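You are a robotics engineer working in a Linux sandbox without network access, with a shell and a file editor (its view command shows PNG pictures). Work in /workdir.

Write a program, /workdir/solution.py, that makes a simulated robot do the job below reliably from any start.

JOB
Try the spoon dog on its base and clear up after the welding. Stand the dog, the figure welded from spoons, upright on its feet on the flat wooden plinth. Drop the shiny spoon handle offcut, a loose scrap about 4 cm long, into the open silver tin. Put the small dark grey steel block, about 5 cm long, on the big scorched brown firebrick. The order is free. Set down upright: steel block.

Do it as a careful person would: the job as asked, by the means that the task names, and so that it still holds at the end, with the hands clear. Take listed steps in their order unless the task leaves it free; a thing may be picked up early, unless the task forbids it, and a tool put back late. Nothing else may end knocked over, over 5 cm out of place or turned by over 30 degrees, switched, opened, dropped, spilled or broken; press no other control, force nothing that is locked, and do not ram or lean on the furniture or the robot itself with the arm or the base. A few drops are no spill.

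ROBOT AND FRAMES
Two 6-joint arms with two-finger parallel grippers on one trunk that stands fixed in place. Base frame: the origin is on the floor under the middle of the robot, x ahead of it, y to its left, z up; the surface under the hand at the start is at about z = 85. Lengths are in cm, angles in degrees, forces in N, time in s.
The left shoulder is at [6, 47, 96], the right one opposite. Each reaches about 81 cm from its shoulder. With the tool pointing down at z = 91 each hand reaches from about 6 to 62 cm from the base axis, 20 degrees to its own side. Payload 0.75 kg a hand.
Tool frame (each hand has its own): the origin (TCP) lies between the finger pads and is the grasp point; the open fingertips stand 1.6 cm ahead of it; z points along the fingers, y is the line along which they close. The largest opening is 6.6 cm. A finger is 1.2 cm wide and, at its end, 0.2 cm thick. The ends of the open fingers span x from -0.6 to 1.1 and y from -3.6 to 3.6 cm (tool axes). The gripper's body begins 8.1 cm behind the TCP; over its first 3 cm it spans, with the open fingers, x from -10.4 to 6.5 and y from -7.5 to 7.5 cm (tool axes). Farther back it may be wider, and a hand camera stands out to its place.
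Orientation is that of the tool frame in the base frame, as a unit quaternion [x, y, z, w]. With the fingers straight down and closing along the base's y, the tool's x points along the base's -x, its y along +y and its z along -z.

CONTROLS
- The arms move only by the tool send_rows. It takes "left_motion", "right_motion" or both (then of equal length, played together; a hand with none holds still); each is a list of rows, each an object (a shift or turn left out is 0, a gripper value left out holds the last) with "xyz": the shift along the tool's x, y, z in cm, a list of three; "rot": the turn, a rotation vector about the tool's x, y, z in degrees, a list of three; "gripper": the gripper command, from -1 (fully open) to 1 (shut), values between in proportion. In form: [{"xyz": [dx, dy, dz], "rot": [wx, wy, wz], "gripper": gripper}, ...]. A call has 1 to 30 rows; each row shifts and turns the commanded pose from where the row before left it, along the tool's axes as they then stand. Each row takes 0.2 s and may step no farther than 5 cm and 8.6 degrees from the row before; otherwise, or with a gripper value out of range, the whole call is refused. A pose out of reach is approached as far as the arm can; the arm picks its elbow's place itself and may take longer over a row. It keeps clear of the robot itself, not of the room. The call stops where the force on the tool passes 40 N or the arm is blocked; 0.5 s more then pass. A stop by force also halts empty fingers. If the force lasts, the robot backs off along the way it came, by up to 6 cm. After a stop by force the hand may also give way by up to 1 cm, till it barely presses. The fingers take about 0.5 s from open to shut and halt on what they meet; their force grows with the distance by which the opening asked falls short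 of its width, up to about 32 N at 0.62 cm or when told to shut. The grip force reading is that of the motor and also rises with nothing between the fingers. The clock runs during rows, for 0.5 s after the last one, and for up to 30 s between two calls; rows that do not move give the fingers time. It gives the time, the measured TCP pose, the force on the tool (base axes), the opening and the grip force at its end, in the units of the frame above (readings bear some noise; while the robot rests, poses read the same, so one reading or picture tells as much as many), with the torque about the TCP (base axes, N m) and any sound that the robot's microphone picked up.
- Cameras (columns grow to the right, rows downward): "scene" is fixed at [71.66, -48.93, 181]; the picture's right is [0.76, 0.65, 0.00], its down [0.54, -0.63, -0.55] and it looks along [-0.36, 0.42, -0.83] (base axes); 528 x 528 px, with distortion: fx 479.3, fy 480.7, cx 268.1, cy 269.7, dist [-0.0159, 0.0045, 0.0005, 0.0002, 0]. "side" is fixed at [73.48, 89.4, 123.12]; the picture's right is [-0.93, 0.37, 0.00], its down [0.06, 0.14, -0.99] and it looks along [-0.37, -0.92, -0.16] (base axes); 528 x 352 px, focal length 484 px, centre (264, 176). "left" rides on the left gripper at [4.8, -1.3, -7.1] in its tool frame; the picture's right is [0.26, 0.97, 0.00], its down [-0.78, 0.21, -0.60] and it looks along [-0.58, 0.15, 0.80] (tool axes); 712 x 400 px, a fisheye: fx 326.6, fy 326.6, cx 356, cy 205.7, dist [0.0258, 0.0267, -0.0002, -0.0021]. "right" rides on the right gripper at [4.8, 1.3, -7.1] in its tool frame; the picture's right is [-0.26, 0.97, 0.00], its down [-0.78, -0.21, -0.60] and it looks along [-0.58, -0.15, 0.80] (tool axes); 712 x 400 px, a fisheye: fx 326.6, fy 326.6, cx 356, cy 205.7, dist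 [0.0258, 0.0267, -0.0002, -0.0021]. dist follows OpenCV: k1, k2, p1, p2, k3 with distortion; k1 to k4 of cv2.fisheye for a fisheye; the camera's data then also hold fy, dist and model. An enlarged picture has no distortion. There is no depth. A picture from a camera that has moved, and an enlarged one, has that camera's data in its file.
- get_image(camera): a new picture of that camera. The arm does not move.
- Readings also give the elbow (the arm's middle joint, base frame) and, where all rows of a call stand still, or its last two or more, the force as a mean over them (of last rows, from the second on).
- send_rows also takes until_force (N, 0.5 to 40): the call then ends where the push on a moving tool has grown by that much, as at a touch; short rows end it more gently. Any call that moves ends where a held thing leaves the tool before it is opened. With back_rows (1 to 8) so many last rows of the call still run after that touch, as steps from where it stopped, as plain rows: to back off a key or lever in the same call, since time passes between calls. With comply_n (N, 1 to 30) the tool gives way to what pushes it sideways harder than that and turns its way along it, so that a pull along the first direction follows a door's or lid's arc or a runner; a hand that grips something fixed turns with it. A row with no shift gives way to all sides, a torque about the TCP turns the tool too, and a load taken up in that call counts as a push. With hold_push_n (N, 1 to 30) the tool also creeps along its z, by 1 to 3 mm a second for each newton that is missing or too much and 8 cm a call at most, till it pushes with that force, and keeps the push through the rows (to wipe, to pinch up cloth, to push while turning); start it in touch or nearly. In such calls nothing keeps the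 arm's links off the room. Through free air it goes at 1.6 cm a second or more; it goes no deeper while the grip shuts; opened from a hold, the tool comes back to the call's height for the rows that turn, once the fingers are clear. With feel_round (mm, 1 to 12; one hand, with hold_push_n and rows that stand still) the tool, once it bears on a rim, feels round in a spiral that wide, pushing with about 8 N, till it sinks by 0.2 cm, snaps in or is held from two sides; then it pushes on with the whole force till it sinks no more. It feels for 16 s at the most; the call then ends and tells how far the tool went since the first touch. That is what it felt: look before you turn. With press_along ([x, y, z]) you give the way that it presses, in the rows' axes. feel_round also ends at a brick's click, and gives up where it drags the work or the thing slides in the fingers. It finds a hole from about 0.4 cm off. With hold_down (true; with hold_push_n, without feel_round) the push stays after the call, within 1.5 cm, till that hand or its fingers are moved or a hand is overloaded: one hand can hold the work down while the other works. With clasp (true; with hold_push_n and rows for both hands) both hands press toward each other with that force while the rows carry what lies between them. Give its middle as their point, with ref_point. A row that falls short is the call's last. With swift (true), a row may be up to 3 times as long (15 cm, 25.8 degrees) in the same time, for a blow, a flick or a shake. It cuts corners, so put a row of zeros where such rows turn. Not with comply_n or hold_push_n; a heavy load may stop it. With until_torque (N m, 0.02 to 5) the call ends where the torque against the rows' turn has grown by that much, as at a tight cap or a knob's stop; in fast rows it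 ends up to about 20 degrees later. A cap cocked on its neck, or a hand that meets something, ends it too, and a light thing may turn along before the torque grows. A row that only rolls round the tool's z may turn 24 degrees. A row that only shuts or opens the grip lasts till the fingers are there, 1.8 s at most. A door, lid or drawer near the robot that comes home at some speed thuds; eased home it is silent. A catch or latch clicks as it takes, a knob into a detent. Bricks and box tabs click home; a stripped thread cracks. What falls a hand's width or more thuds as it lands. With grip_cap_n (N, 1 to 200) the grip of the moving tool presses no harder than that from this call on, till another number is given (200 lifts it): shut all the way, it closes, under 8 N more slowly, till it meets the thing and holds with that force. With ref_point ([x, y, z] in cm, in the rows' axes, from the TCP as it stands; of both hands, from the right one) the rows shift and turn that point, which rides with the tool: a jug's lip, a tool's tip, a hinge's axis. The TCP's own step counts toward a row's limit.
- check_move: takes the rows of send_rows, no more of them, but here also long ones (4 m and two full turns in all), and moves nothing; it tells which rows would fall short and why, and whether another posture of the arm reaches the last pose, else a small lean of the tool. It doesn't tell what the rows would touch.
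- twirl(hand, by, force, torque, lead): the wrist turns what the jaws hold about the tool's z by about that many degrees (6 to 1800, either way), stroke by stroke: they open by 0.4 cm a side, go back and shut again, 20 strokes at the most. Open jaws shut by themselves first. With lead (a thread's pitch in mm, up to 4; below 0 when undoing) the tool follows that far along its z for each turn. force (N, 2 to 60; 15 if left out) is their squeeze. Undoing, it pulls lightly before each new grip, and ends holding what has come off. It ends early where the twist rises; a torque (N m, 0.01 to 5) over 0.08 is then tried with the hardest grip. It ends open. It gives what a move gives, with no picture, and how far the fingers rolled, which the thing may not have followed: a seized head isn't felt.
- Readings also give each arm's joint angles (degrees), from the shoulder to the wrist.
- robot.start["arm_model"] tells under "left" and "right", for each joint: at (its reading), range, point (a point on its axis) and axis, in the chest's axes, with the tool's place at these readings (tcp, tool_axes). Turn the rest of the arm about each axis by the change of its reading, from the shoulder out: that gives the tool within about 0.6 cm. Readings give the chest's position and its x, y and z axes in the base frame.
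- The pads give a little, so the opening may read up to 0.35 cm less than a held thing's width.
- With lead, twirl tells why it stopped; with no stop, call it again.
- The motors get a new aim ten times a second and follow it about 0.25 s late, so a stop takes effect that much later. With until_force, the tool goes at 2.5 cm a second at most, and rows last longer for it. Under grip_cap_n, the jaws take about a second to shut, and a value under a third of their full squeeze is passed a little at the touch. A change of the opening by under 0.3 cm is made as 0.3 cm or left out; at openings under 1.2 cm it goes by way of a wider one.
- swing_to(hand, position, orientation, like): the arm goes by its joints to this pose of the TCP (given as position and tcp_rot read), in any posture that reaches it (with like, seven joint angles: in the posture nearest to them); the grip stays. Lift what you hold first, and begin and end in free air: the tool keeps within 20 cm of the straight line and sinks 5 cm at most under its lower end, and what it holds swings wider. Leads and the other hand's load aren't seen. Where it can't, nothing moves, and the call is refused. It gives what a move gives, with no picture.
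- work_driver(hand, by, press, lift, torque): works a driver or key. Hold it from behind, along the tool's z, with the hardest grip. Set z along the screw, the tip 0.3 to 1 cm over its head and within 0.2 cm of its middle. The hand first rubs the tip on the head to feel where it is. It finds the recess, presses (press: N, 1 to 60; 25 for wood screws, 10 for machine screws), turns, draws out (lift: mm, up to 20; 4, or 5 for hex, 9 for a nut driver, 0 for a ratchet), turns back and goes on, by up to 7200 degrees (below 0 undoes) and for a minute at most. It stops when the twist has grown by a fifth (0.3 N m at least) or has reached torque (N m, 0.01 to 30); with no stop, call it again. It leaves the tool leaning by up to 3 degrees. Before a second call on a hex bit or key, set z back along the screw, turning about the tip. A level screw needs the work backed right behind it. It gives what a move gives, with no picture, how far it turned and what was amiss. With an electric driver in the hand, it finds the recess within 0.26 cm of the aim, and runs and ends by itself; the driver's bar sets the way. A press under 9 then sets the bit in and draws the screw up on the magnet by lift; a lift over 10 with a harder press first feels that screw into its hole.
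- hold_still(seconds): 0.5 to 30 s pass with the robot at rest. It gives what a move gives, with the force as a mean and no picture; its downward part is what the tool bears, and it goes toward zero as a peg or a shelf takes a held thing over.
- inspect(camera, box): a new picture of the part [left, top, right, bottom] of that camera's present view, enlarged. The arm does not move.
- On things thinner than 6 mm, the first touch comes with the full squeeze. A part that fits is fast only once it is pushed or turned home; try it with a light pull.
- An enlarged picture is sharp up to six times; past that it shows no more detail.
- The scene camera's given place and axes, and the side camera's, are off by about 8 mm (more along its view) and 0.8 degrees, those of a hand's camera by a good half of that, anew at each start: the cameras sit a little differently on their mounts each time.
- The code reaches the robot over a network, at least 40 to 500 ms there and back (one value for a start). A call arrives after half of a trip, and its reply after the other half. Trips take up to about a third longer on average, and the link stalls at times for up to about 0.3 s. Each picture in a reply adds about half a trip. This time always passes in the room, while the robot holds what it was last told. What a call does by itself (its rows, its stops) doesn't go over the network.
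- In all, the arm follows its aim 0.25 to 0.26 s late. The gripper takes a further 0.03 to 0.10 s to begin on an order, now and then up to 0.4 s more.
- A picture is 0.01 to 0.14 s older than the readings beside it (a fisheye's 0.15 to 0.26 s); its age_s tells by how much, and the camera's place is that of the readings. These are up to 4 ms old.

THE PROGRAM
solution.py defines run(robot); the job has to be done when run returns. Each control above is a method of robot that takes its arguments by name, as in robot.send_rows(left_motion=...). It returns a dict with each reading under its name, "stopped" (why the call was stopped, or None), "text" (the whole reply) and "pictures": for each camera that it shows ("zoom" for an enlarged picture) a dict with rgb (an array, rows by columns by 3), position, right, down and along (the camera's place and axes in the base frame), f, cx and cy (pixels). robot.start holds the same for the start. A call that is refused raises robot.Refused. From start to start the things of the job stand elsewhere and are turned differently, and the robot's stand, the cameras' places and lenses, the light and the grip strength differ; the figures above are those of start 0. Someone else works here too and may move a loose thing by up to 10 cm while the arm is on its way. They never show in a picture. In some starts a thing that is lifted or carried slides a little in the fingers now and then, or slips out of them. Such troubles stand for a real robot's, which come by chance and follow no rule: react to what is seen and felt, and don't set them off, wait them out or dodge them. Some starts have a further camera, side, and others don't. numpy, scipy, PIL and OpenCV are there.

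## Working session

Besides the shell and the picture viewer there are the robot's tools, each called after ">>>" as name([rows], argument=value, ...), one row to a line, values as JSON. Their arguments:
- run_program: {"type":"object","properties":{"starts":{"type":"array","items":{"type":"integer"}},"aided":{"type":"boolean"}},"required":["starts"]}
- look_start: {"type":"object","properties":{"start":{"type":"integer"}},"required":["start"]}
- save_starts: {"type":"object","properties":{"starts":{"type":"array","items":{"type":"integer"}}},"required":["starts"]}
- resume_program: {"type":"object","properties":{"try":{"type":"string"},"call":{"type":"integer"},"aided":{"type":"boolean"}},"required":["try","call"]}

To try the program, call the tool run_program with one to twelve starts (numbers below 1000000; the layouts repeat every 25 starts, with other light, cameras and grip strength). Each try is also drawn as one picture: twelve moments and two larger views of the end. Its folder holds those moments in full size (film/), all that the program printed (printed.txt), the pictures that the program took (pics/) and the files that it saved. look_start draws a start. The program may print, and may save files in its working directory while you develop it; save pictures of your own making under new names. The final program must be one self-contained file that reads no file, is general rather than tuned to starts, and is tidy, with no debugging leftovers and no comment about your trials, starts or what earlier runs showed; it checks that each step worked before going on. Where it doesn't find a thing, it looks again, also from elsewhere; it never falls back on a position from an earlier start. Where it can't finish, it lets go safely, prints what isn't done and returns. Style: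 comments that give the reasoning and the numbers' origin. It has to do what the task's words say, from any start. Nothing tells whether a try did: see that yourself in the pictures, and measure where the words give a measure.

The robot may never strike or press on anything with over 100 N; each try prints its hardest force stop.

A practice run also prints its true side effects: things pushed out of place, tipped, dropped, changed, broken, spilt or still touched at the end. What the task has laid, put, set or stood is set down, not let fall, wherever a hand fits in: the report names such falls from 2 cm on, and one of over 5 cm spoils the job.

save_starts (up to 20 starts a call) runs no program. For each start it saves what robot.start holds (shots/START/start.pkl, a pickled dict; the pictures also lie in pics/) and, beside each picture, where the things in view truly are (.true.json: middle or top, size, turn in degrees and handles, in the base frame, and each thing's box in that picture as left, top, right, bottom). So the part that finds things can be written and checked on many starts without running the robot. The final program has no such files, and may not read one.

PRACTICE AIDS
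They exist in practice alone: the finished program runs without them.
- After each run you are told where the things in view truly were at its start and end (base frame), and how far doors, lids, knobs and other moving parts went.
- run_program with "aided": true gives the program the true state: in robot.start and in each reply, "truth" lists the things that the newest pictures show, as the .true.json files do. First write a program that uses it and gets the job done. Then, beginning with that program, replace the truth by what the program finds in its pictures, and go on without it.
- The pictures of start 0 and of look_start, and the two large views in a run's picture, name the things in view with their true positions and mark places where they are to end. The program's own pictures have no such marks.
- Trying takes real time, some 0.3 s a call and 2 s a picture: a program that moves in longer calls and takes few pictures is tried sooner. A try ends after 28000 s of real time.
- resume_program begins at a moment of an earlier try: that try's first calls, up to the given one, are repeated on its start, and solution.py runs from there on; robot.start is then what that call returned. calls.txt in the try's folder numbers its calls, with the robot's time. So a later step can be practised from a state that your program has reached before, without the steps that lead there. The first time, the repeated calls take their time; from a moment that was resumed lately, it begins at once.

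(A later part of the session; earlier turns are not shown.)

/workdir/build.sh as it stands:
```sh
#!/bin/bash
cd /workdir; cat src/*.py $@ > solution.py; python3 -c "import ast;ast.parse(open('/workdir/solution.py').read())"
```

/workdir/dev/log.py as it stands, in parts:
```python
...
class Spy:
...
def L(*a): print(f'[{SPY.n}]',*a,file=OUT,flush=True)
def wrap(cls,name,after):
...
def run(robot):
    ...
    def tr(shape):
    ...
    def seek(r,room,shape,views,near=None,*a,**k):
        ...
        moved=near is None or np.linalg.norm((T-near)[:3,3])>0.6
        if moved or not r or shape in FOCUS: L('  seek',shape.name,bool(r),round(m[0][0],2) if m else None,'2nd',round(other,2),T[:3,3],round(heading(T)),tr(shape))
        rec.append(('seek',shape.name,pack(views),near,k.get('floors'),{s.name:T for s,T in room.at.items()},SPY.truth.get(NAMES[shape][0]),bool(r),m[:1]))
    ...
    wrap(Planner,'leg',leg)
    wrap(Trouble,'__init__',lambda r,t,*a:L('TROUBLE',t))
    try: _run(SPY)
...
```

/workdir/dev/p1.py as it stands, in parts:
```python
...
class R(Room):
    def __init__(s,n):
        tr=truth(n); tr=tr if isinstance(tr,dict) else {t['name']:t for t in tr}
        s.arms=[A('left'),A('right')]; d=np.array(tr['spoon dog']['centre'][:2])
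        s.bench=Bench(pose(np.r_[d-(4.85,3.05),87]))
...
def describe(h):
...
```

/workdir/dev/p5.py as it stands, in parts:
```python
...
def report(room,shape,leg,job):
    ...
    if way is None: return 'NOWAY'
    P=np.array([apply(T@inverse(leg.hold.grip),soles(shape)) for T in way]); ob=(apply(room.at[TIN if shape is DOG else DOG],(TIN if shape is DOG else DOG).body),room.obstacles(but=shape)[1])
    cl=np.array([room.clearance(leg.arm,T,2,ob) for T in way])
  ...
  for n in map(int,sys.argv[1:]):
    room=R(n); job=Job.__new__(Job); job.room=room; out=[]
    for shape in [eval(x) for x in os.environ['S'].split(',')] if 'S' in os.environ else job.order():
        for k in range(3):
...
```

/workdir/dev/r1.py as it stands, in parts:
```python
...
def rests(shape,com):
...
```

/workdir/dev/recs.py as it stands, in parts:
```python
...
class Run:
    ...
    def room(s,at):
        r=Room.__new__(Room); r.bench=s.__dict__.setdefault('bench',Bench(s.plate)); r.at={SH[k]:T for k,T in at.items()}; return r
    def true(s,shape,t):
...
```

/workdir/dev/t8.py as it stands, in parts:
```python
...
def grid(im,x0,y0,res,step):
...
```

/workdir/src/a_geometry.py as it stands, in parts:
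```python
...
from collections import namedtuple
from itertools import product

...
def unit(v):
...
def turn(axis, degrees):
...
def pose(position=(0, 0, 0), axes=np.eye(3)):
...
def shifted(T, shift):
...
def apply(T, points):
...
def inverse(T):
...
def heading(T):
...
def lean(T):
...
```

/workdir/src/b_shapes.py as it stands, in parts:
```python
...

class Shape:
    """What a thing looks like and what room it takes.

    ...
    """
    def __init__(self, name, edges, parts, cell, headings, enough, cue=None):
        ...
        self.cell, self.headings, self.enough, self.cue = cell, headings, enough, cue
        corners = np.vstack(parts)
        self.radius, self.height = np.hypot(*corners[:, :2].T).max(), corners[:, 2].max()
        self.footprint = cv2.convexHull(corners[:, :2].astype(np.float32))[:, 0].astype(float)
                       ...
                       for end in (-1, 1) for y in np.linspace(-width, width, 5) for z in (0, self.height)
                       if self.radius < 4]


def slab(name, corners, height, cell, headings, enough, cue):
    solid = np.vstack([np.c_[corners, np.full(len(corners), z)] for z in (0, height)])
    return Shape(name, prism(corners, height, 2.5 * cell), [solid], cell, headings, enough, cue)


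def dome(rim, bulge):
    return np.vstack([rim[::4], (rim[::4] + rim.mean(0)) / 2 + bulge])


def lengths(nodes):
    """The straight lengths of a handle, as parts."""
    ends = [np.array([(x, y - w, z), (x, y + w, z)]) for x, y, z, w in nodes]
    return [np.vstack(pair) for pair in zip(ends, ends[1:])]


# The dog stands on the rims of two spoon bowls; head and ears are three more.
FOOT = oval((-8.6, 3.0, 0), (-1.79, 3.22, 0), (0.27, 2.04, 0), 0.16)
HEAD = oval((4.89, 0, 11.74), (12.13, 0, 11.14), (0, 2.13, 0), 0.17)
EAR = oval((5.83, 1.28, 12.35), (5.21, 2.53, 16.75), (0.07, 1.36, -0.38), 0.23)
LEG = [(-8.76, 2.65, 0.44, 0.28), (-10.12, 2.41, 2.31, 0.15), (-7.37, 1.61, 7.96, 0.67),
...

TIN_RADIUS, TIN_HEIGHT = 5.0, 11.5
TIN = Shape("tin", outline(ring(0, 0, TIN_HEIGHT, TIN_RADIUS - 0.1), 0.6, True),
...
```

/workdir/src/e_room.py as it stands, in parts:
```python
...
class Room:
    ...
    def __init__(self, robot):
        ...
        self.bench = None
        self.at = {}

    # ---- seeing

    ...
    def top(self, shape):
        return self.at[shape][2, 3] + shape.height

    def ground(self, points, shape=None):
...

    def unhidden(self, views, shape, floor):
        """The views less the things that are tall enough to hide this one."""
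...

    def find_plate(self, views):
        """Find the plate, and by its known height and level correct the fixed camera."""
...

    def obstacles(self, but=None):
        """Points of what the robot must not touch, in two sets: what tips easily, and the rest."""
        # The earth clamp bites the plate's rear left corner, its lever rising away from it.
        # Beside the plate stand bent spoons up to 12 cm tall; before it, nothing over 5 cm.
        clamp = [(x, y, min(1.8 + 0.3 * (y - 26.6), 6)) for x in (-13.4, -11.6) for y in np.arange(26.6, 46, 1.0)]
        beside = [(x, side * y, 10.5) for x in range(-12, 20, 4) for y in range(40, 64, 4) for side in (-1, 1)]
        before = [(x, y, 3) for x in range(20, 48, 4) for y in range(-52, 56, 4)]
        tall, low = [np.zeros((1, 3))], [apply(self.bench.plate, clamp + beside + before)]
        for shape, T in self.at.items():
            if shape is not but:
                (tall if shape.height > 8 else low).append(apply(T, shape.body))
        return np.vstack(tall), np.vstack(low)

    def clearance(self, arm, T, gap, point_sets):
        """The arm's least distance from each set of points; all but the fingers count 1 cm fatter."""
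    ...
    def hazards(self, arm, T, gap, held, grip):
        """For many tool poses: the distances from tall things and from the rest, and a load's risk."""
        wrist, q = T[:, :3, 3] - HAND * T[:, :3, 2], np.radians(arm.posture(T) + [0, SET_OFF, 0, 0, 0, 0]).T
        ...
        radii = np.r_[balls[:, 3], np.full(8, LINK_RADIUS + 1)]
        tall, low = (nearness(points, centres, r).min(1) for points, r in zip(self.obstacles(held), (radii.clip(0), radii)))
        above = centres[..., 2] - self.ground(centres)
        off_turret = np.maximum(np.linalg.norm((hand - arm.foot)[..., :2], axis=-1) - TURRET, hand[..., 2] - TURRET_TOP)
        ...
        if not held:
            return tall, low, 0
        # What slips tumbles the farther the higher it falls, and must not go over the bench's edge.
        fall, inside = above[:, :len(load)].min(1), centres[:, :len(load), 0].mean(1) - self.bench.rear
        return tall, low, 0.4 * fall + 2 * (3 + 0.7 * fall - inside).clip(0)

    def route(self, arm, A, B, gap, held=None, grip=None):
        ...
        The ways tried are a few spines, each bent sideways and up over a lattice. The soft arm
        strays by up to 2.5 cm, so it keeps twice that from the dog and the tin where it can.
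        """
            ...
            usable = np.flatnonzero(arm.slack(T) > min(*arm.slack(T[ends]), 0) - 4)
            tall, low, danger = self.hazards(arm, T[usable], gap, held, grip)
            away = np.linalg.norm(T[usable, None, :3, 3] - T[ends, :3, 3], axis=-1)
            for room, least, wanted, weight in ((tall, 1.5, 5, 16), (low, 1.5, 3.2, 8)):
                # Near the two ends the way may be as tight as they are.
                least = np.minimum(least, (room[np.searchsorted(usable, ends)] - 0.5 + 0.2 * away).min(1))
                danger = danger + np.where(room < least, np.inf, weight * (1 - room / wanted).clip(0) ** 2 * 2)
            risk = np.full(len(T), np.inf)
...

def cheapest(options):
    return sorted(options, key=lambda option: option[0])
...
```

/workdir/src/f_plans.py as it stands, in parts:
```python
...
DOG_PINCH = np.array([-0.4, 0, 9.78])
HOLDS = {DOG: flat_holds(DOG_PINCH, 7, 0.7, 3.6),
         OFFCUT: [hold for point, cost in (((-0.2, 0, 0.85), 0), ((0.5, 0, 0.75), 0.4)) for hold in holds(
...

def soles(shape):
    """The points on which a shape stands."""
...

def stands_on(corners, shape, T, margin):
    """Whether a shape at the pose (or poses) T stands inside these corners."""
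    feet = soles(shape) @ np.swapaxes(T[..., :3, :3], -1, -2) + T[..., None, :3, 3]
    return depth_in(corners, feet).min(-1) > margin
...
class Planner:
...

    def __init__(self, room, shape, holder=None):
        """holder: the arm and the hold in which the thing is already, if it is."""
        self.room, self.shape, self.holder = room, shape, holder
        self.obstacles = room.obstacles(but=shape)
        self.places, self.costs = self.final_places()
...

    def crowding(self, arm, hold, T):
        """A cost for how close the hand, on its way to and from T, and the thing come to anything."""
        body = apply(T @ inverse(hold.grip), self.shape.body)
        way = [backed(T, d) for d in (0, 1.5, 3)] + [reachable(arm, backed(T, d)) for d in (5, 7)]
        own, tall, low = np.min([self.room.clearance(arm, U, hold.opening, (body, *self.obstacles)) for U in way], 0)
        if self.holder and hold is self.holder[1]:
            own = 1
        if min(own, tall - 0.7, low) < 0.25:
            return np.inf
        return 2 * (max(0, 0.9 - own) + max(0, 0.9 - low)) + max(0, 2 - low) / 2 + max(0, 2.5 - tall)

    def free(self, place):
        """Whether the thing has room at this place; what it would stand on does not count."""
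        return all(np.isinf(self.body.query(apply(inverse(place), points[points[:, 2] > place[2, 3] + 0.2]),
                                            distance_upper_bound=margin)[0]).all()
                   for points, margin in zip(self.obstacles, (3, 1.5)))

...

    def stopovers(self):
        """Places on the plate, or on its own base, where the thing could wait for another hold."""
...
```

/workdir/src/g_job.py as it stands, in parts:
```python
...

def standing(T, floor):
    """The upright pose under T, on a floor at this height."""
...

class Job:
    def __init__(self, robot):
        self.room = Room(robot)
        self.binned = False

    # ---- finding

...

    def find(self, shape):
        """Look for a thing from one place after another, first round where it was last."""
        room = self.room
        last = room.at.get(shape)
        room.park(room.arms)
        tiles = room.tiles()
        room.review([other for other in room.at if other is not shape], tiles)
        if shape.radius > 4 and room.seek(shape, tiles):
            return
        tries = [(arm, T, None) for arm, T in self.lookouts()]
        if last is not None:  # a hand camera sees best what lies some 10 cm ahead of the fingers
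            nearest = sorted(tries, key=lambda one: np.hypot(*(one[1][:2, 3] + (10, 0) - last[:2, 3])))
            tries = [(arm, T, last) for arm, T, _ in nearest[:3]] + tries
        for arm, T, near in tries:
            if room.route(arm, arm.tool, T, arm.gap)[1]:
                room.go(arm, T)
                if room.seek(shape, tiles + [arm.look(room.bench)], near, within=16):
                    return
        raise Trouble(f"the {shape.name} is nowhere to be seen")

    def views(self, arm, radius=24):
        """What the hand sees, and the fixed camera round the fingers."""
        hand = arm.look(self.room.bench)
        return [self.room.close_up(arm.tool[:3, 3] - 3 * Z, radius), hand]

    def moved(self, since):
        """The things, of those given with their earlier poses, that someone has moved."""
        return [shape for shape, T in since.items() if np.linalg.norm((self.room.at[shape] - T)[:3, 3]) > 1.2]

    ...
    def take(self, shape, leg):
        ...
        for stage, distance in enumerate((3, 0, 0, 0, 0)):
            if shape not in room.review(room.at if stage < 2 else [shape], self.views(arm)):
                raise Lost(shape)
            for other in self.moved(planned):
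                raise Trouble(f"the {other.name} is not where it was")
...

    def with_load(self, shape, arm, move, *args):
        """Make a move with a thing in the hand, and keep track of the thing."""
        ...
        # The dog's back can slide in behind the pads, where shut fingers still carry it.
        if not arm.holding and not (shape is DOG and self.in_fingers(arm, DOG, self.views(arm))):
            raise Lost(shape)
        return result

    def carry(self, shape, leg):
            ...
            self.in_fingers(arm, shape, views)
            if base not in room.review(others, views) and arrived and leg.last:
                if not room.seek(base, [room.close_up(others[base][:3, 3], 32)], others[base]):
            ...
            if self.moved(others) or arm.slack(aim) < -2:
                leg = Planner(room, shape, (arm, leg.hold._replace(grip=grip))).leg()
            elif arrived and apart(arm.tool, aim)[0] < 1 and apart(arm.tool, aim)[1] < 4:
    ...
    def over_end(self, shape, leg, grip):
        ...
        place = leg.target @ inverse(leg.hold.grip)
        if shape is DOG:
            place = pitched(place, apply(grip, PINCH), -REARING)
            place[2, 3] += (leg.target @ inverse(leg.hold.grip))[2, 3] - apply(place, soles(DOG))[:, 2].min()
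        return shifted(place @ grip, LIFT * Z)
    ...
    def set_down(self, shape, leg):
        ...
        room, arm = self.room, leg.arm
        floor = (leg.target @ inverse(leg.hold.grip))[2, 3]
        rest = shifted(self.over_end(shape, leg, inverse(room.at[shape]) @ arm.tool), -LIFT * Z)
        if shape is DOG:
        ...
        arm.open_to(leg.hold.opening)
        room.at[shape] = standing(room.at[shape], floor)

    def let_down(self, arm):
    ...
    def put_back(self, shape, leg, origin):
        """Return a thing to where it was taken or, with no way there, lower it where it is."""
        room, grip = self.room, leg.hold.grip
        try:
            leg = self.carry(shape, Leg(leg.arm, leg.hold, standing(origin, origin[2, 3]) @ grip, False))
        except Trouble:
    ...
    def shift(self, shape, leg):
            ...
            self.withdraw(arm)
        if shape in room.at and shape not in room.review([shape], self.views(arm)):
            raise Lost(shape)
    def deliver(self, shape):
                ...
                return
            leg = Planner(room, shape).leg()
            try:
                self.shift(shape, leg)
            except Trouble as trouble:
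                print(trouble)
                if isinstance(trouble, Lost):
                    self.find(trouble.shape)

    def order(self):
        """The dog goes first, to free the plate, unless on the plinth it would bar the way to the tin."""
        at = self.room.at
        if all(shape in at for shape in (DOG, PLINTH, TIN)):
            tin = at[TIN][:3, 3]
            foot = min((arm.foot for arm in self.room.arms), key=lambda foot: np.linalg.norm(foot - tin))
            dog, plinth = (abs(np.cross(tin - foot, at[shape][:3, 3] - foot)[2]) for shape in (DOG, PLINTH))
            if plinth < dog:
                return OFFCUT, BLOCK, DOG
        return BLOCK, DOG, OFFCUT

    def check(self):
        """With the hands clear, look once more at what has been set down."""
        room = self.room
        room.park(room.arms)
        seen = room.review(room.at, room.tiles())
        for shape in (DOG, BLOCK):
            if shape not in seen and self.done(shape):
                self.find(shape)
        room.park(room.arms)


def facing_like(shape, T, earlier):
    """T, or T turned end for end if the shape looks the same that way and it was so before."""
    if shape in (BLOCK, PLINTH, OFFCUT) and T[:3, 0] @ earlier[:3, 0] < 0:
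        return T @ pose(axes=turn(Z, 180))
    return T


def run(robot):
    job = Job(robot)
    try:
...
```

View /workdir/view/a.png

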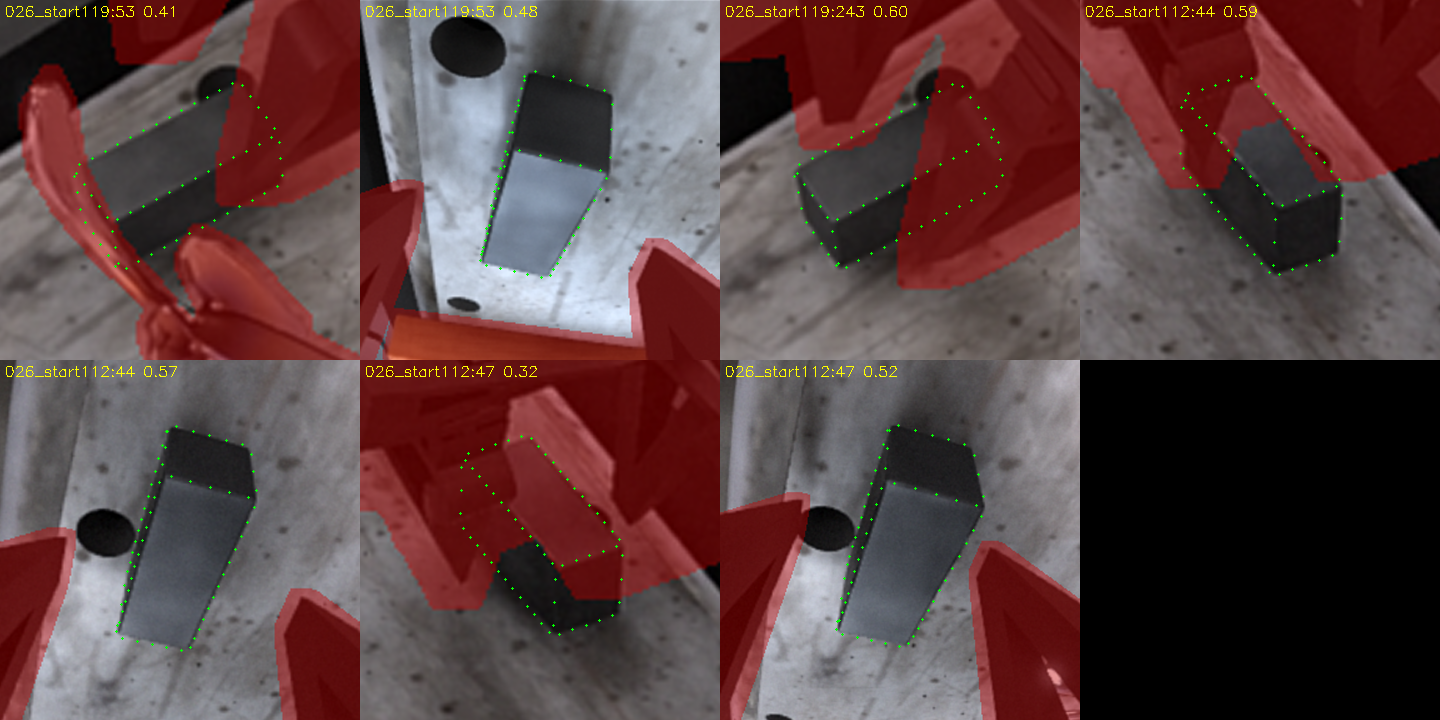

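```bash
cd /workdir && python3 - <<'E'
def edit(p,*pairs):
    s=open(p).read()
    for a,b in pairs:
        if isinstance(a,tuple):
            i=s.index(a[0]); j=s.index(a[1],i) if a[1] else len(s); s=s[:i]+b+s[j:]
        else:
            assert s.count(a)==1,(p,a,s.count(a)); s=s.replace(a,b)
    open(p,'w').write(s)
open('dev/ed.py','w').write('''def edit(p,*pairs):
    p='/workdir/'+p; s=open(p).read()
    for a,b in pairs:
        if isinstance(a,tuple):
            i=s.index(a[0]); j=s.index(a[1],i) if a[1] else len(s); s=s[:i]+b+s[j:]
        else:
            assert s.count(a)==1,(p,a,s.count(a)); s=s.replace(a,b)
    open(p,'w').write(s)
''')
edit('src/b_shapes.py',
('''class Shape:
''','''Rest = namedtuple("Rest", "frame look")  # a way to lie: the thing's pose in the level frame of its look


class Shape:
'''),
('''        corners = np.vstack(parts)
        self.radius''','''        self.rests = [Rest(np.eye(4), self)]
        corners = np.vstack(parts)
        self.soles = corners[corners[:, 2] < 0.25]
        self.radius'''),
('''                       if self.radius < 4]
''','''                       if self.radius < 4]

    def may_lie(self, down, look=None):
        """Add the rest in which this direction of the thing points down."""
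        down = unit(np.array(down, float))
        axes = turn(unit(np.cross(down, -Z)), np.degrees(np.arccos(-down[2])))
        corners = np.vstack(self.parts) @ axes.T
        frame = pose(-np.r_[(corners.min(0) + corners.max(0))[:2] / 2, corners[:, 2].min()], axes)
        self.rests.append(Rest(frame, look or Shape(
            self.name, carried(frame, self.edges), [apply(frame, part) for part in self.parts],
            self.cell, self.headings, self.enough, self.cue)))

    def rest(self, T):
        """The rest that is nearest to the pose T."""
        return max(self.rests, key=lambda rest: rest.frame[2, :3] @ T[2, :3])

    def resting(self, T, floor):
        """The pose under T in which the thing would lie on a floor at this height."""
        frame = self.rest(T).frame
        level = T @ inverse(frame)
        return pose(np.r_[level[:2, 3], floor], turn(Z, heading(level))) @ frame
'''),
('''TIN_RADIUS, TIN_HEIGHT''','''# How things lie after a fall: the faces of their hulls that are stable under their weight.
for way_down in ((0.62, 0, -0.78), (-0.1, 0.98, 0.17), (-0.1, -0.98, 0.17)):  # on its nose or a side
    DOG.may_lie(way_down)
for way_down in ((0.23, 0, 0.97), (0, 0.98, -0.2)):  # upside down or on edge
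    OFFCUT.may_lie(way_down)
BLOCK.may_lie(Y, slab(BLOCK.name, rectangle(5, 2.4), 2, BLOCK.cell, BLOCK.headings, BLOCK.enough, BLOCK.cue))

TIN_RADIUS, TIN_HEIGHT'''))

edit('src/e_room.py',
('''        self.at = {}
''','''        self.at = {}
        self.upset = set()  # things that were lost from sight or hand, and may lie any way up
'''),
('''        return self.at[shape][2, 3] + shape.height
''','''        return apply(self.at[shape], shape.outermost)[:, 2].max()

    def floor(self, shape):
        """The height of what a thing lies on."""
        levels = np.unique(self.ground(self.bench.grid[::20, ::20], shape))
        return levels[np.abs(levels - apply(self.at[shape], shape.outermost)[:, 2].min()).argmin()]
'''),
(('    def unhidden','    def find_plate'),'''    def unhidden(self, views, shape, floor, near):
        """The views less what is tall enough, and near enough to the camera, to hide this thing."""
        taller = self.parts(other for other in self.at
                            if other is not shape and self.top(other) > floor + shape.height - 0.5)
        clear = []
        for view in views:
            far = np.inf if near is None else np.linalg.norm(near[:3, 3] - view.eye) + shape.radius
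            sight = view.frame[:3, 2] if near is None else near[:3, 3] - view.eye
            clear.append(view.without(part for part in taller if ((part - view.eye) @ sight > 0).all()
                                      and np.linalg.norm(part - view.eye, axis=1).min() < far))
        return clear

    def seek(self, shape, views, near=None, within=13.0, floors=None):
        """Find a shape in the views, near a pose or anywhere, and note it. True if it is there."""
        spots = self.bench.grid[5::10, 5::10].reshape(-1, 3)
        if near is not None:
            spots = spots[np.hypot(*(spots - near[:3, 3])[:, :2].T) < within]
        elif shape is not TIN:  # the others belong on the plate; farther off lie things much like them
            spots = spots[depth_in(self.bench.corners, spots) > -8]
        heights = self.ground(spots, shape)
        matches = []
        for floor in floors or np.unique(heights):
            here = spots[np.abs(heights - floor) < 0.3]
            for other in self.at:  # two things cannot stand in one place
                if other not in (shape, DOG) and self.top(other) > floor + 0.5 > self.floor(other):
                    here = here[depth_in(self.parts([other])[0], here) < -0.25 * shape.radius]
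            clear = self.unhidden(views, shape, floor, near)
            for frame, look in shape.rests[:None if shape in self.upset else 1] if len(here) else ():
                guesses = search(look, clear, floor, here, 6 + len(here) // 60 if shape.beyond else 5)
                if near is not None and shape.rest(near).look is look:
                    guesses += [T for T in [near @ inverse(frame)] if abs(T[2, 3] - floor) < 0.6]
                # A fallen thing has several rests a few degrees apart.
                spread = (1, 1, 0.03, 1e-3, 1e-3, 0.2) if look is shape else (1, 1, 0.1, 0.04, 0.04, 0.2)
                matches += [(score(look, clear, T), T @ frame)
                            for T in (settle(look, clear, guess, spread) for guess in guesses)]
        self.debug = sorted(matches, key=lambda match: -match[0])
        believed = []
        for value, T in matches:
            still = near is not None and not changed(shape, near, T)  # which takes less to believe
            if value >= (0.55 if still else 1) * shape.enough:
                believed.append((value + 0.1 * still * shape.enough, T))
        if believed:
            self.at[shape] = max(believed, key=lambda match: match[0])[1]
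        return bool(believed)

    def review(self, shapes, views):
        """Look again for those of the things whose places are in view; returns whether each is there."""
        seen = {}
        for shape in sorted(shapes, key=lambda shape: -shape.radius):  # the big ones hide the others
            T, floor = self.at[shape], self.floor(shape)
            # A level outline tells little where it is seen from under 25 degrees above.
            steep = [view for view in views
                     if shape is DOG or unit(view.eye - np.r_[T[:2, 3], self.top(shape)])[2] > 0.42]
            shown = [view.shows(view.project(apply(T, shape.edges[:, :3]))).mean()
                     for view in self.unhidden(steep, shape, floor, T)]
            if max(shown, default=0) > 0.3:
                seen[shape] = self.seek(shape, steep, T, floors=[floor])
        return seen

'''),
('''def cheapest(options):''','''def changed(shape, A, B):
    """Whether two poses of a thing differ by more than its finding can be off."""
    shift = apply(A, shape.body.mean(0)) - apply(B, shape.body.mean(0))
    return np.linalg.norm(shift) > 1.2 or shape.rest(A) is not shape.rest(B)


def cheapest(options):'''),
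(('    def obstacles','    def clearance'),'''    def obstacles(self, but=None):
        """Points of what the robot must not touch, in three sets: the dog, the tin, and the rest."""
        # The earth clamp bites the plate's rear left corner, its lever rising away from it.
        # Beside the plate stand bent spoons up to 12 cm tall; before it, nothing over 5 cm.
        clamp = [(x, y, min(1.8 + 0.3 * (y - 26.6), 6)) for x in (-13.4, -11.6) for y in np.arange(26.6, 46, 1.0)]
        beside = [(x, side * y, 10.5) for x in range(-12, 20, 4) for y in range(40, 64, 4) for side in (-1, 1)]
        before = [(x, y, 3) for x in range(20, 48, 4) for y in range(-52, 56, 4)]
        bodies = {shape: apply(T, shape.body) for shape, T in self.at.items() if shape is not but}
        dog, tin = (bodies.pop(shape, np.zeros((1, 3))) for shape in (DOG, TIN))
        return dog, tin, np.vstack([apply(self.bench.plate, clamp + beside + before), *bodies.values()])

'''),
('''the distances from tall things and from the rest, and''','''the distances from the three sets of obstacles, and'''),
('''        tall, low = (nearness(points, centres, r).min(1) for points, r in zip(self.obstacles(held), (radii.clip(0), radii)))
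''','''        dog, tin, low = (nearness(points, centres, r).min(1)
                         for points, r in zip(self.obstacles(held), (radii.clip(0), radii.clip(0), radii)))
'''),
("return tall, low, 0\n","return (dog, tin, low), 0\n"),
("return tall, low, 0.4","return (dog, tin, low), 0.4"),
("tall, low, danger = self.hazards","rooms, danger = self.hazards"),
("for room, least, wanted, weight in ((tall, 1.5, 5, 16), (low, 1.5, 3.2, 8)):","for room, wanted, weight in zip(rooms, (6, 4.5, 3.2), (40, 24, 16)):"),
("least = np.minimum(least, (room","least = np.minimum(1.5, (room"),
("** 2 * 2)","** 2)"),
("so it keeps twice that from the dog and the tin where it can","so it keeps about twice that from the dog and the tin where it can"),
)

edit('src/f_plans.py',
(('HOLDS = {','BASES = '),'''HOLDS = {rest.look: flat_holds(DOG_PINCH, 7, 0.7, 3.6) for rest in DOG.rests}
HOLDS[OFFCUT] = [hold for point, cost in (((-0.2, 0, 0.85), 0), ((0.5, 0, 0.75), 0.4)) for hold in holds(
    point, 0.55, 2.3, (0, 180, -12, 12, 168, 192), range(-30, 31, 15), (0, -9, 9), cost)]
HOLDS[BLOCK] = (holds((0, 0, 1.5), 0.8, 5.0, (0, 180), range(-45, 46, 15))
                + holds((0, 0, 1.5), 0.8, FULL_GAP, (90, 270), range(-45, 46, 15), cost=1.5))
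# A fallen offcut is pinched as low as the fingers go. A block on its side is taken by its
# ends, with the hand leaning one way, and stood up by leaning the hand the other way.
for fallen in OFFCUT.rests[1:]:
    HOLDS[fallen.look] = [hold._replace(grip=inverse(fallen.frame) @ hold.grip) for x in (-0.7, 0.7) for hold in holds(
        apply(fallen.frame, (x, 0, 0.85)), 0.9, 2.6, (0, 180, -15, 15, 165, 195), range(-40, 41, 20), (0, -15, 15, -30, 30))]
for fallen in BLOCK.rests[1:]:
    HOLDS[fallen.look] = [hold._replace(grip=inverse(fallen.frame) @ hold.grip)
                          for hold in holds((0, 0, 1.1), 0.6, FULL_GAP, (90, 270), (-42, -35, -28, 28, 35, 42))]
'''),
(('def soles(shape)','def stands_on'),''),
("feet = soles(shape) @","feet = shape.soles @"),
('''    def __init__(self, room, shape, holder=None):
        """holder: the arm and the hold in which the thing is already, if it is."""
        self.room, self.shape, self.holder = room, shape, holder
''','''    def __init__(self, room, shape, failed=(), holder=None):
        """failed: legs that went wrong. holder: the arm and the hold in which the thing is, if it is."""
        self.room, self.shape, self.failed, self.holder = room, shape, failed, holder
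'''),
(('    def crowding','    def free'),'''    def crowding(self, arm, hold, T):
        """A cost for how close the hand, on its way to and from T, comes to anything."""
        body = apply(T @ inverse(hold.grip), self.shape.body)
        way = [backed(T, d) for d in (0, 1.5, 3)] + [reachable(arm, backed(T, d)) for d in (5, 7)]
        own, dog, tin, low = np.min([self.room.clearance(arm, U, hold.opening, (body, *self.obstacles)) for U in way], 0)
        if self.holder and hold is self.holder[1]:
            own = 1
        if min(own, dog - 0.7, tin - 0.7, low) < 0.25:
            return np.inf
        shortfalls = np.array([0.9 - own, 0.9 - low, 2 - low, 2.5 - tin, 2.5 - dog, 4.5 - dog]).clip(0)
        return shortfalls @ (2, 2, 0.5, 1, 1.5, 0.5)

'''),
("zip(self.obstacles, (3, 1.5))","zip(self.obstacles, (3, 3, 1.5))"),
(('    def stopovers',None),'''    def stopovers(self, rest):
        """Places on the plate, or on its own base, where the thing could wait for another hold."""
        room, look = self.room, rest.look
        places = spread_out(room.bench.plate, np.arange(-14, 14, 1.5), np.arange(-27, 28, 1.5))[0]
        middles = places[:, :3, 3] + places[:, :3, :3] @ look.soles.mean(0)
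        places[:, 2, 3] = room.ground(middles, self.shape)
        good = (places[:, 2, 3] == PLATE_TOP) & stands_on(room.bench.corners, look, places, 1.0)
        for slab in (PLINTH, BRICK):
            if slab in room.at:
                corners = room.parts([slab])[0]
                good &= depth_in(corners, middles) < -2
                good |= (slab is BASES[self.shape]) & stands_on(corners, look, places, 1.0)
        return places[good] @ rest.frame

    def carrying(self, leg, place):
        """A cost for the way of a leg that begins with the thing at this place."""
        end = shifted(leg.target, LIFT * Z) if self.places is not None or not leg.last else leg.target
        return self.room.route(leg.arm, place @ leg.hold.grip, end, 2.0, self.shape, leg.hold.grip)[0] / 100

    def takes(self, place, ways):
        """The (cost, arm, hold) by which the thing can be taken at a place, the best first."""
        takes = []
        for arm, hold in ways:
            cost = hold.cost + strain(arm, place @ hold.grip)
            cost += sum(leg.arm is arm and apart(leg.hold.grip, hold.grip)[1] < 8 for leg in self.failed)
            if np.isfinite(cost):
                takes.append((cost + self.crowding(arm, hold, place @ hold.grip), arm, hold))
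        return cheapest(take for take in takes if np.isfinite(take[0]))

    def finishes(self, place, takes):
        """The (cost, leg) that bring the thing from a place to the end of its journey, the best first."""
        return cheapest((take + cost, Leg(arm, hold, T, True))
                        for take, arm, hold in takes for cost, T in self.endings(arm, hold)
                        if not wraps(arm, place @ hold.grip, T))

    def plan(self):
        """The cost and the legs of the journey: one if a single hold can do it, else two."""
        here = self.room.at[self.shape]
        ways = product(self.room.arms, HOLDS[self.shape.rest(here).look])
        takes = [(0, *self.holder)] if self.holder else self.takes(here, ways)
        best, tried = (np.inf, None), []
        for cost, leg in self.finishes(here, takes):  # finding a way is slow, so only legs that differ are tried
            ends = here @ leg.hold.grip, leg.target
            if len(tried) < 8 and cost < best[0] - 1 and not any(
                    arm is leg.arm and max(apart(*pair)[1] for pair in zip(ends, others)) < 25 for arm, others in tried):
                tried.append((leg.arm, ends))
                best = cheapest([best, (cost + self.carrying(leg, here), [leg])])[0]
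        return self.relay(here, takes[:24]) if takes and not best[1] else best

    def relay(self, here, takes):
        """The cost and the legs of a journey by the stopover that suits two holds best."""
        rest = self.shape.rest(here) if self.shape is OFFCUT else self.shape.rests[0]
        places = self.stopovers(rest)
        gives = cheapest((hold.cost + cost, arm, hold, T) for arm, hold in product(self.room.arms, HOLDS[rest.look])
                         for cost, T in self.endings(arm, hold)[:1])[:40]
        if not gives:
            return np.inf, None

        def awkwardness(cost, arm, hold, other_end):
            T = places @ hold.grip
            return cost + strain(arm, T) + np.where(wraps(arm, other_end, T), np.inf, 0)

        brought = np.array([awkwardness(cost, arm, hold, here @ hold.grip) for cost, arm, hold in takes])
        fetched = np.array([awkwardness(*give) for give in gives])
        far = np.linalg.norm(places[:, :3] - here[:3], axis=1) @ [0.3, 0, 0, 0.03]
        costs = brought.min(0) + fetched.min(0) + far
        journeys = [(np.inf, None, None)] * 6
        for k in np.argsort(costs)[:400]:
            if costs[k] < journeys[-1][0] - 0.5 and self.free(places[k]):
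                firsts = [(brought[i, k], Leg(*takes[i][1:], places[k] @ takes[i][2].grip, False))
                          for i in np.argsort(brought[:, k])[:3]]
                cost, first = cheapest((cost + self.crowding(*leg[:3]), leg) for cost, leg in firsts)[0]
                ways = [gives[i][1:3] for i in np.argsort(fetched[:, k])[:3] if np.isfinite(cost)]
                for more, second in self.finishes(places[k], self.takes(places[k], ways))[:1]:
                    journeys = cheapest(journeys + [(cost + more + far[k], places[k], [first, second])])[:6]
        # Handling a thing twice is a risk in itself.
        return cheapest([(np.inf, None)] + [(3 + cost + self.carrying(legs[0], here) + self.carrying(legs[1], place), legs)
                                            for cost, place, legs in journeys if legs])[0]

    def leg(self):
        """The next carry."""
        self.debug, legs = self.plan()
        if not legs:
            raise Trouble(f"no hand can take the {self.shape.name} to the {BASES[self.shape].name}")
        return legs[0]
'''))

s=open('src/g_job.py').read().replace('soles(shape)','shape.soles').replace('soles(DOG)','DOG.soles'); open('src/g_job.py','w').write(s)
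edit('src/g_job.py',
(('def standing','class Job'),''),
('''        self.binned = False
''','''        self.binned = False
        self.failed = {shape: [] for shape in BASES}
'''),
(('    def find(self','    def views'),'''    def find(self, shape):
        """Look for a thing from one place after another, first round where it was last."""
        room = self.room
        last = room.at.get(shape)
        if last is not None:
            room.upset.add(shape)
        room.park(room.arms)
        tiles = room.tiles()
        room.review([other for other in room.at if other is not shape], tiles)
        if shape.radius > 4 and room.seek(shape, tiles, last, within=25):
            return
        tries = [(arm, T, 25) for arm, T in self.lookouts()]
        if last is not None:  # a hand camera sees best what lies some 10 cm ahead of the fingers
            tries.sort(key=lambda one: np.hypot(*(one[1][:2, 3] + (10, 0) - last[:2, 3])))
            tries = [(arm, T, 13) for arm, T, _ in tries[:3]] + tries
        for arm, T, within in tries:
            if room.route(arm, arm.tool, T, arm.gap)[1]:
                room.go(arm, T)
                if room.seek(shape, tiles + [arm.look(room.bench)], last, within):
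                    return
        room.at.pop(shape, None)
        raise Trouble(f"the {shape.name} is nowhere to be seen")

'''),
("if np.linalg.norm((self.room.at[shape] - T)[:3, 3]) > 1.2]","if changed(shape, T, self.room.at[shape])]"),
('''            if shape not in room.review(room.at if stage < 2 else [shape], self.views(arm)):
                raise Lost(shape)
''','''            # Close up, the fingers may hide it.
            if not room.review(room.at if stage < 2 else [shape], self.views(arm)).get(shape, stage > 0):
                raise Lost(shape)
'''),
('''            if base not in room.review(others, views) and arrived and leg.last:''','''            if not room.review(others, views).get(base) and arrived and leg.last:'''),
("Planner(room, shape, (arm, leg.hold._replace(grip=grip))).leg()","Planner(room, shape, holder=(arm, leg.hold._replace(grip=grip))).leg()"),
('''(shape is DOG and self.in_fingers(arm, DOG, self.views(arm))):
''','''(shape is DOG and self.in_fingers(arm, DOG, self.views(arm))):
            self.room.at[shape] = self.under(shape)
'''),
('''    def with_load(''','''    def under(self, shape):
        """Where a thing that is in the air would lie if it came straight down."""
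        T = self.room.at[shape]
        return shape.resting(T, self.room.ground(apply(T, shape.soles.mean(0)), shape))

    def with_load('''),
('''        floor = (leg.target @ inverse(leg.hold.grip))[2, 3]
''',''),
('''        room.at[shape] = standing(room.at[shape], floor)
''','''        room.at[shape] = self.under(shape)
'''),
("standing(origin, origin[2, 3]) @ grip","origin @ grip"),
('''            floor = room.ground(apply(room.at[shape], shape.soles), shape).max()
            leg = Leg(leg.arm, leg.hold, standing(room.at[shape], floor) @ grip, False)
''','''            leg = Leg(leg.arm, leg.hold, self.under(shape) @ grip, False)
'''),
("        room, grip = self.room, leg.hold.grip\n","        grip = leg.hold.grip\n"),
("        if shape is DOG:\n            place = pitched","        if shape is DOG and lean(place) < 5:\n            place = pitched"),
("        if shape is DOG:\n            self.with_load","        if shape is DOG and lean(room.at[DOG]) < 20:\n            self.with_load"),
("if shape in room.at and shape not in room.review([shape], self.views(arm)):","if shape in room.at and not room.review([shape], self.views(arm)).get(shape):"),
('''            leg = Planner(room, shape).leg()
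''','''            leg = Planner(room, shape, self.failed[shape]).leg()
'''),
('''                print(trouble)
                if isinstance(trouble, Lost):''','''                print(trouble)
                self.failed[shape].append(leg)
                if isinstance(trouble, Lost):'''),
(('    def order','    def check'),'''    def order(self):
        """The things still to do, in the order that plans best: each may be in another's way."""
        plans = {}

        def rehearsal(order):
            room, total = copy.copy(self.room), 0
            room.at = dict(room.at)
            for k, shape in enumerate(order):
                key = shape, frozenset(order[:k])
                if key not in plans:
                    known = shape in room.at and BASES[shape] in room.at
                    plans[key] = Planner(room, shape).plan() if known else (np.inf, None)
                cost, legs = plans[key]
                total += cost if legs else 100 - k
                if legs and shape is OFFCUT:
                    del room.at[shape]
                elif legs:
                    room.at[shape] = legs[-1].target @ inverse(legs[-1].hold.grip)
            return total

        return min(permutations(shape for shape in BASES if not self.done(shape)), key=rehearsal)

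'''),
("if shape not in seen and self.done(shape):","if not seen.get(shape) and self.done(shape):"),
(('def facing_like','def run'),'''def facing_like(shape, T, earlier):
    """T, or T turned end for end if the shape looks the same that way and it was so before."""
    frame = shape.rest(T).frame
    if shape is not DOG and T[:3, 0] @ earlier[:3, 0] < 0:
        return T @ inverse(frame) @ pose(axes=turn(Z, 180)) @ frame
    return T


'''))
edit('src/a_geometry.py',("import product","import permutations, product"))
E
sed -i "s/s.arms=\[A('left'),A('right')\];/s.upset=set(); s.arms=[A('left'),A('right')];/" dev/p1.py
sed -i 's/soles(shape)/shape.soles/; s/room.obstacles(but=shape)\[1\]/room.obstacles(but=shape)[2]/; s/job.room=room; out=\[\]/job.room=room; job.binned=False; t0=time.time(); order=job.order() if "S" not in os.environ else 0; out=[f"{time.time()-t0:.0f}s"]/; s/else job.order():/else order:/' dev/p5.py
sed -i 's/r.bench=s.__dict__/r.upset=set(); r.bench=s.__dict__/' dev/recs.py
cd dev; (python3 p5.py $(seq 0 2 24) > /tmp/o1.txt 2>&1 & python3 p5.py $(seq 1 2 24) > /tmp/o2.txt 2>&1; wait); cat /tmp/o1.txt /tmp/o2.txt | sort -n | sed -E 's/ [0-9]+s n[0-9]+ / /g; s/ low[0-9.]+//g' | cut -c1-200
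```

```text
Still running in the background as job /tmp/bash_jobs.1000/737e3a5271ff (pid 6275).
```

```bash
cat /tmp/bash_jobs.1000/737e3a5271ff/stdout /tmp/bash_jobs.1000/737e3a5271ff/stderr
```

```text
0 41s | block l c2.4 h4/3 rear6 dog4.5(5.4) 71 | ffcut r c11.4 h22/13 rear8 dog4.6(8.0) 522 | n dog r c1.3 h4/2 rear15 dog8.0(8.0) 48
1 43s | n dog l c4.4 h4/2 rear15 dog8.0(8.0) 58 | ffcut l c6.9 h15/7 rear8 dog8.0(8.0) 255 | block l c1.9 h4/3 rear11 dog8.0(8.0) 81
2 47s | block l c2.9 h4/3 rear8 dog5.6(5.6) 72 | n dog l c2.4 h4/2 rear13 dog8.0(8.0) 53 | ffcut l c6.3 h15/6 rear8 dog8.0(8.0) 248
3 32s | n dog r c1.8 h4/2 rear12 dog8.0(8.0) 59 | ffcut r c10.9 h15/6 rear8 dog2.6(8.0) 348 | block l c3.3 h5/3 rear11 dog8.0(8.0) 81
4 59s | ffcut l c7.7 h15/7 rear8 dog4.0(8.0) 294 | block l c2.4 h4/3 rear8 dog4.9(5.0) 63 | n dog l c2.9 h4/2 rear15 dog8.0(8.0) 45
5 45s | block l c2.7 h4/3 rear7 dog4.1(4.3) 72 | n dog l c2.2 h3/2 rear15 dog8.0(8.0) 43 | ffcut l c6.6 h15/7 rear8 dog8.0(8.0) 252
6 53s | n dog l c5.2 h4/2 rear14 dog8.0(8.0) 53 | ffcut l c6.3 h15/6 rear8 dog8.0(8.0) 240 | block l c1.9 h6/3 rear9 dog7.6(7.6) 86
7 44s | n dog l c3.0 h4/2 rear16 dog8.0(8.0) 42 | ffcut l c6.1 h15/6 rear8 dog8.0(8.0) 225 | block l c2.1 h4/3 rear10 dog4.5(4.5) 88
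8 75s | block l c2.2 h5/3 rear6 dog5.2(6.2) 72 | n dog l c2.8 h3/2 rear15 dog8.0(8.0) 45 | ffcut l c12.9 h16/7 rear8 dog7.8(8.0) 253
9 95s | n dog l RL c6.0 h4/2 rear15 dog8.0(8.0) 43 | n dog l c0.3 h2/2 rear99 dog8.0(8.0) 20 | block l c1.8 h4/3 rear6 dog8.0(8.0) 73 | ffcut l c6.4 h15/7 rear8 dog8.0(8.0) 254
10 52s | n dog l c4.3 h4/2 rear14 dog8.0(8.0) 55 | ffcut l c7.4 h15/7 rear8 dog8.0(8.0) 286 | block l c1.8 h4/3 rear6 dog8.0(8.0) 73
11 41s | block l c3.5 h4/3 rear8 dog2.7(2.7) 96 | n dog l c4.5 h4/2 rear15 dog8.0(8.0) 46 | ffcut l c7.0 h15/7 rear8 dog8.0(8.0) 285
12 49s | n dog r c1.5 h4/2 rear14 dog8.0(8.0) 60 | block l c2.3 h5/3 rear7 dog8.0(8.0) 69 | ffcut r c10.1 h15/6 rear8 dog2.8(8.0) 317
13 31s | n dog r c1.4 h4/2 rear14 dog8.0(8.0) 59 | ffcut r c9.7 h15/7 rear8 dog3.6(8.0) 288 | block r c4.1 h5/3 rear11 dog7.3(8.0) 99
14 45s | n dog l c5.1 h4/2 rear12 dog8.0(8.0) 56 | ffcut l c6.8 h15/7 rear8 dog8.0(8.0) 252 | block l c1.9 h4/3 rear11 dog8.0(8.0) 82
15 55s | n dog l c1.9 h4/2 rear14 dog8.0(8.0) 56 | block l c1.9 h5/3 rear8 dog8.0(8.0) 79 | ffcut l c6.3 h15/6 rear8 dog8.0(8.0) 241
16 45s | ffcut r c11.5 h22/13 rear8 dog4.8(8.0) 539 | n dog r c1.6 h3/2 rear15 dog8.0(8.0) 45 | block r c3.9 h4/3 rear9 dog5.0(8.0) 89
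17 29s | block l c3.5 h4/3 rear6 dog8.0(8.0) 70 | n dog r c1.2 h4/2 rear15 dog8.0(8.0) 53 | ffcut r c8.6 h15/7 rear8 dog3.9(8.0) 274
18 32s | n dog l c2.9 h4/2 rear14 dog8.0(8.0) 50 | ffcut l c6.5 h15/6 rear8 dog8.0(8.0) 258 | block l c1.8 h4/3 rear10 dog8.0(8.0) 79
19 40s | ffcut r c11.5 h22/13 rear8 dog4.9(8.0) 535 | n dog r c2.1 h3/2 rear14 dog8.0(8.0) 51 | block l c2.7 h4/3 rear10 dog8.0(8.0) 73
20 90s | ffcut l c8.4 h15/7 rear8 dog2.8(8.0) 285 | block l c1.9 h4/3 rear7 dog4.7(4.9) 60 | n dog l c1.9 h4/2 rear15 dog8.0(8.0) 58
21 29s | block l c2.7 h4/3 rear8 dog5.4(5.4) 69 | ffcut r c11.6 h22/13 rear8 dog4.7(8.0) 524 | n dog r c1.9 h3/2 rear15 dog8.0(8.0) 44
22 37s | n dog l c4.0 h3/2 rear14 dog8.0(8.0) 50 | ffcut l c6.9 h15/7 rear8 dog8.0(8.0) 278 | block l c1.8 h4/3 rear7 dog8.0(8.0) 75
23 61s | n dog l c1.7 h4/2 rear14 dog8.0(8.0) 54 | block l c1.7 h5/3 rear7 dog8.0(8.0) 66 | ffcut l c7.0 h15/7 rear8 dog8.0(8.0) 259
24 59s | ffcut l c6.9 h15/6 rear8 dog5.0(8.0) 250 | block l c2.3 h4/3 rear5 dog4.1(4.1) 87 | n dog l c2.2 h3/2 rear15 dog8.0(8.0) 48
```

```bash
cd /workdir/dev && cat > p6.py <<'E'
from p1 import *
f=Planner.plan
def g(s):
    t0=time.time(); r=f(s); print(s.shape.name,[k.name for k in BASES if k not in s.room.at or s.room.at[k][2,3]>88],round(r[0],1),r[1] and [(l.arm.side,describe(l.hold)) for l in r[1]],f'{time.time()-t0:.0f}s'); return r
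Planner.plan=g
for n in map(int,sys.argv[1:]):
    room=R(n); job=Job.__new__(Job); job.room=room; job.binned=False; print(n,[s.name for s in job.order()])
E
python3 p6.py 20 8
```

```text
spoon dog [] inf None 16s
steel block [] 1.9 [('left', 'az 180 roll   0 tilt  -0')] 4s
offcut ['steel block'] 8.4 [('left', 'az  -0 roll  -9 tilt  -0')] 10s
offcut [] 8.4 [('left', 'az  -0 roll  -9 tilt  -0')] 10s
steel block ['offcut'] 1.9 [('left', 'az 180 roll   0 tilt  -0')] 4s
steel block [] 1.9 [('left', 'az 180 roll   0 tilt  -0')] 4s
spoon dog ['steel block'] 1.9 [('left', 'dir -60 camhead')] 1s
offcut ['steel block'] 8.4 [('left', 'az  -0 roll  -9 tilt  -0')] 9s
spoon dog ['steel block', 'offcut'] 1.9 [('left', 'dir -60 camhead')] 1s
offcut [] 8.4 [('left', 'az  -0 roll  -9 tilt  -0')] 9s
spoon dog ['offcut'] inf None 14s
steel block ['offcut'] 1.9 [('left', 'az 180 roll   0 tilt  -0')] 4s
20 ['offcut', 'steel block', 'spoon dog']
spoon dog [] 4.7 [('left', 'dir -70 camtail')] 0s
steel block ['spoon dog'] 1.7 [('left', 'az 180 roll   0 tilt  -0')] 4s
offcut ['spoon dog', 'steel block'] 12.9 [('left', 'az 180 roll   9 tilt  15')] 10s
offcut ['spoon dog'] 12.9 [('left', 'az 180 roll   9 tilt  15')] 10s
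steel block ['spoon dog', 'offcut'] 1.7 [('left', 'az 180 roll   0 tilt  -0')] 4s
steel block [] 2.2 [('left', 'az  -0 roll   0 tilt -15')] 4s
spoon dog ['steel block'] 2.8 [('left', 'dir -60 camhead')] 1s
offcut ['steel block'] 15.7 [('left', 'az  -0 roll  -9 tilt  -0'), ('right', 'az  -0 roll   0 tilt  15')] 21s
spoon dog ['steel block', 'offcut'] 2.8 [('left', 'dir -60 camhead')] 0s
offcut [] 15.5 [('left', 'az  -0 roll  -9 tilt  -0'), ('right', 'az  -0 roll   0 tilt  15')] 19s
spoon dog ['offcut'] 4.7 [('left', 'dir -70 camtail')] 0s
steel block ['offcut'] 2.2 [('left', 'az  -0 roll   0 tilt -15')] 4s
8 ['steel block', 'spoon dog', 'offcut']
```

```bash
cd /workdir && python3 - <<'E'
import sys; sys.path.insert(0,'dev')
from ed import edit
edit('src/g_job.py',
('''            room, total = copy.copy(self.room), 0
            room.at = dict(room.at)
            for k, shape in enumerate(order):
                key = shape, frozenset(order[:k])
''','''            room, total, shifts = copy.copy(self.room), 0, set()
            room.at = dict(room.at)
            for k, shape in enumerate(order):
                key = shape, frozenset(shifts)
'''),
('''                if legs and shape is OFFCUT:
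                    del room.at[shape]
                elif legs:
                    room.at[shape] = legs[-1].target @ inverse(legs[-1].hold.grip)
''','''                if legs:
                    shifts.add(shape)
                    room.at[shape] = legs[-1].target @ inverse(legs[-1].hold.grip)
                    if shape is OFFCUT:
                        del room.at[shape]
'''))
s=open('dev/log.py').read()
s=s.replace("T[:3,3],round(heading(T)),tr(shape))","T[:3,3],round(heading(T)),f'lean {lean(T):.0f}' if lean(T)>3 else '',tr(shape))")
s=s.replace("    wrap(Trouble,","    wrap(Job,'order',lambda r,job:L('ORDER',[s.name for s in r]))\n    wrap(Trouble,")
open('dev/log.py','w').write(s)
E
cat > dev/exp11.py <<'E'


# ---- dev: let each thing fall once on its way
_travel=Room.travel; DROPPED=set()
def travel(self,arm,B,held=None,grip=None):
    if held and held not in DROPPED:
        DROPPED.add(held); self.park(o for o in self.arms if o is not arm)
        rng=np.random.default_rng(int(abs(arm.tool[0,3])*1e4))
        _,way=self.route(arm,arm.tool,B,arm.gap,held,grip); k=max(2,int(len(way)*rng.uniform(.1,.85)))
        arm.follow(way[:k],1.5); arm.open_to(FULL_GAP if held is not OFFCUT else 2.5)
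        if held is DOG: arm.follow([arm.tool@pose(-2.5*Z)],3)
        arm.shut(); L('SABOTAGE',held.name,k,len(way),arm.tool[:3,3],arm.gap); return False
    return _travel(self,arm,B,held,grip)
Room.travel=travel
E
./build.sh dev/log.py && echo built
```

```text
built
```

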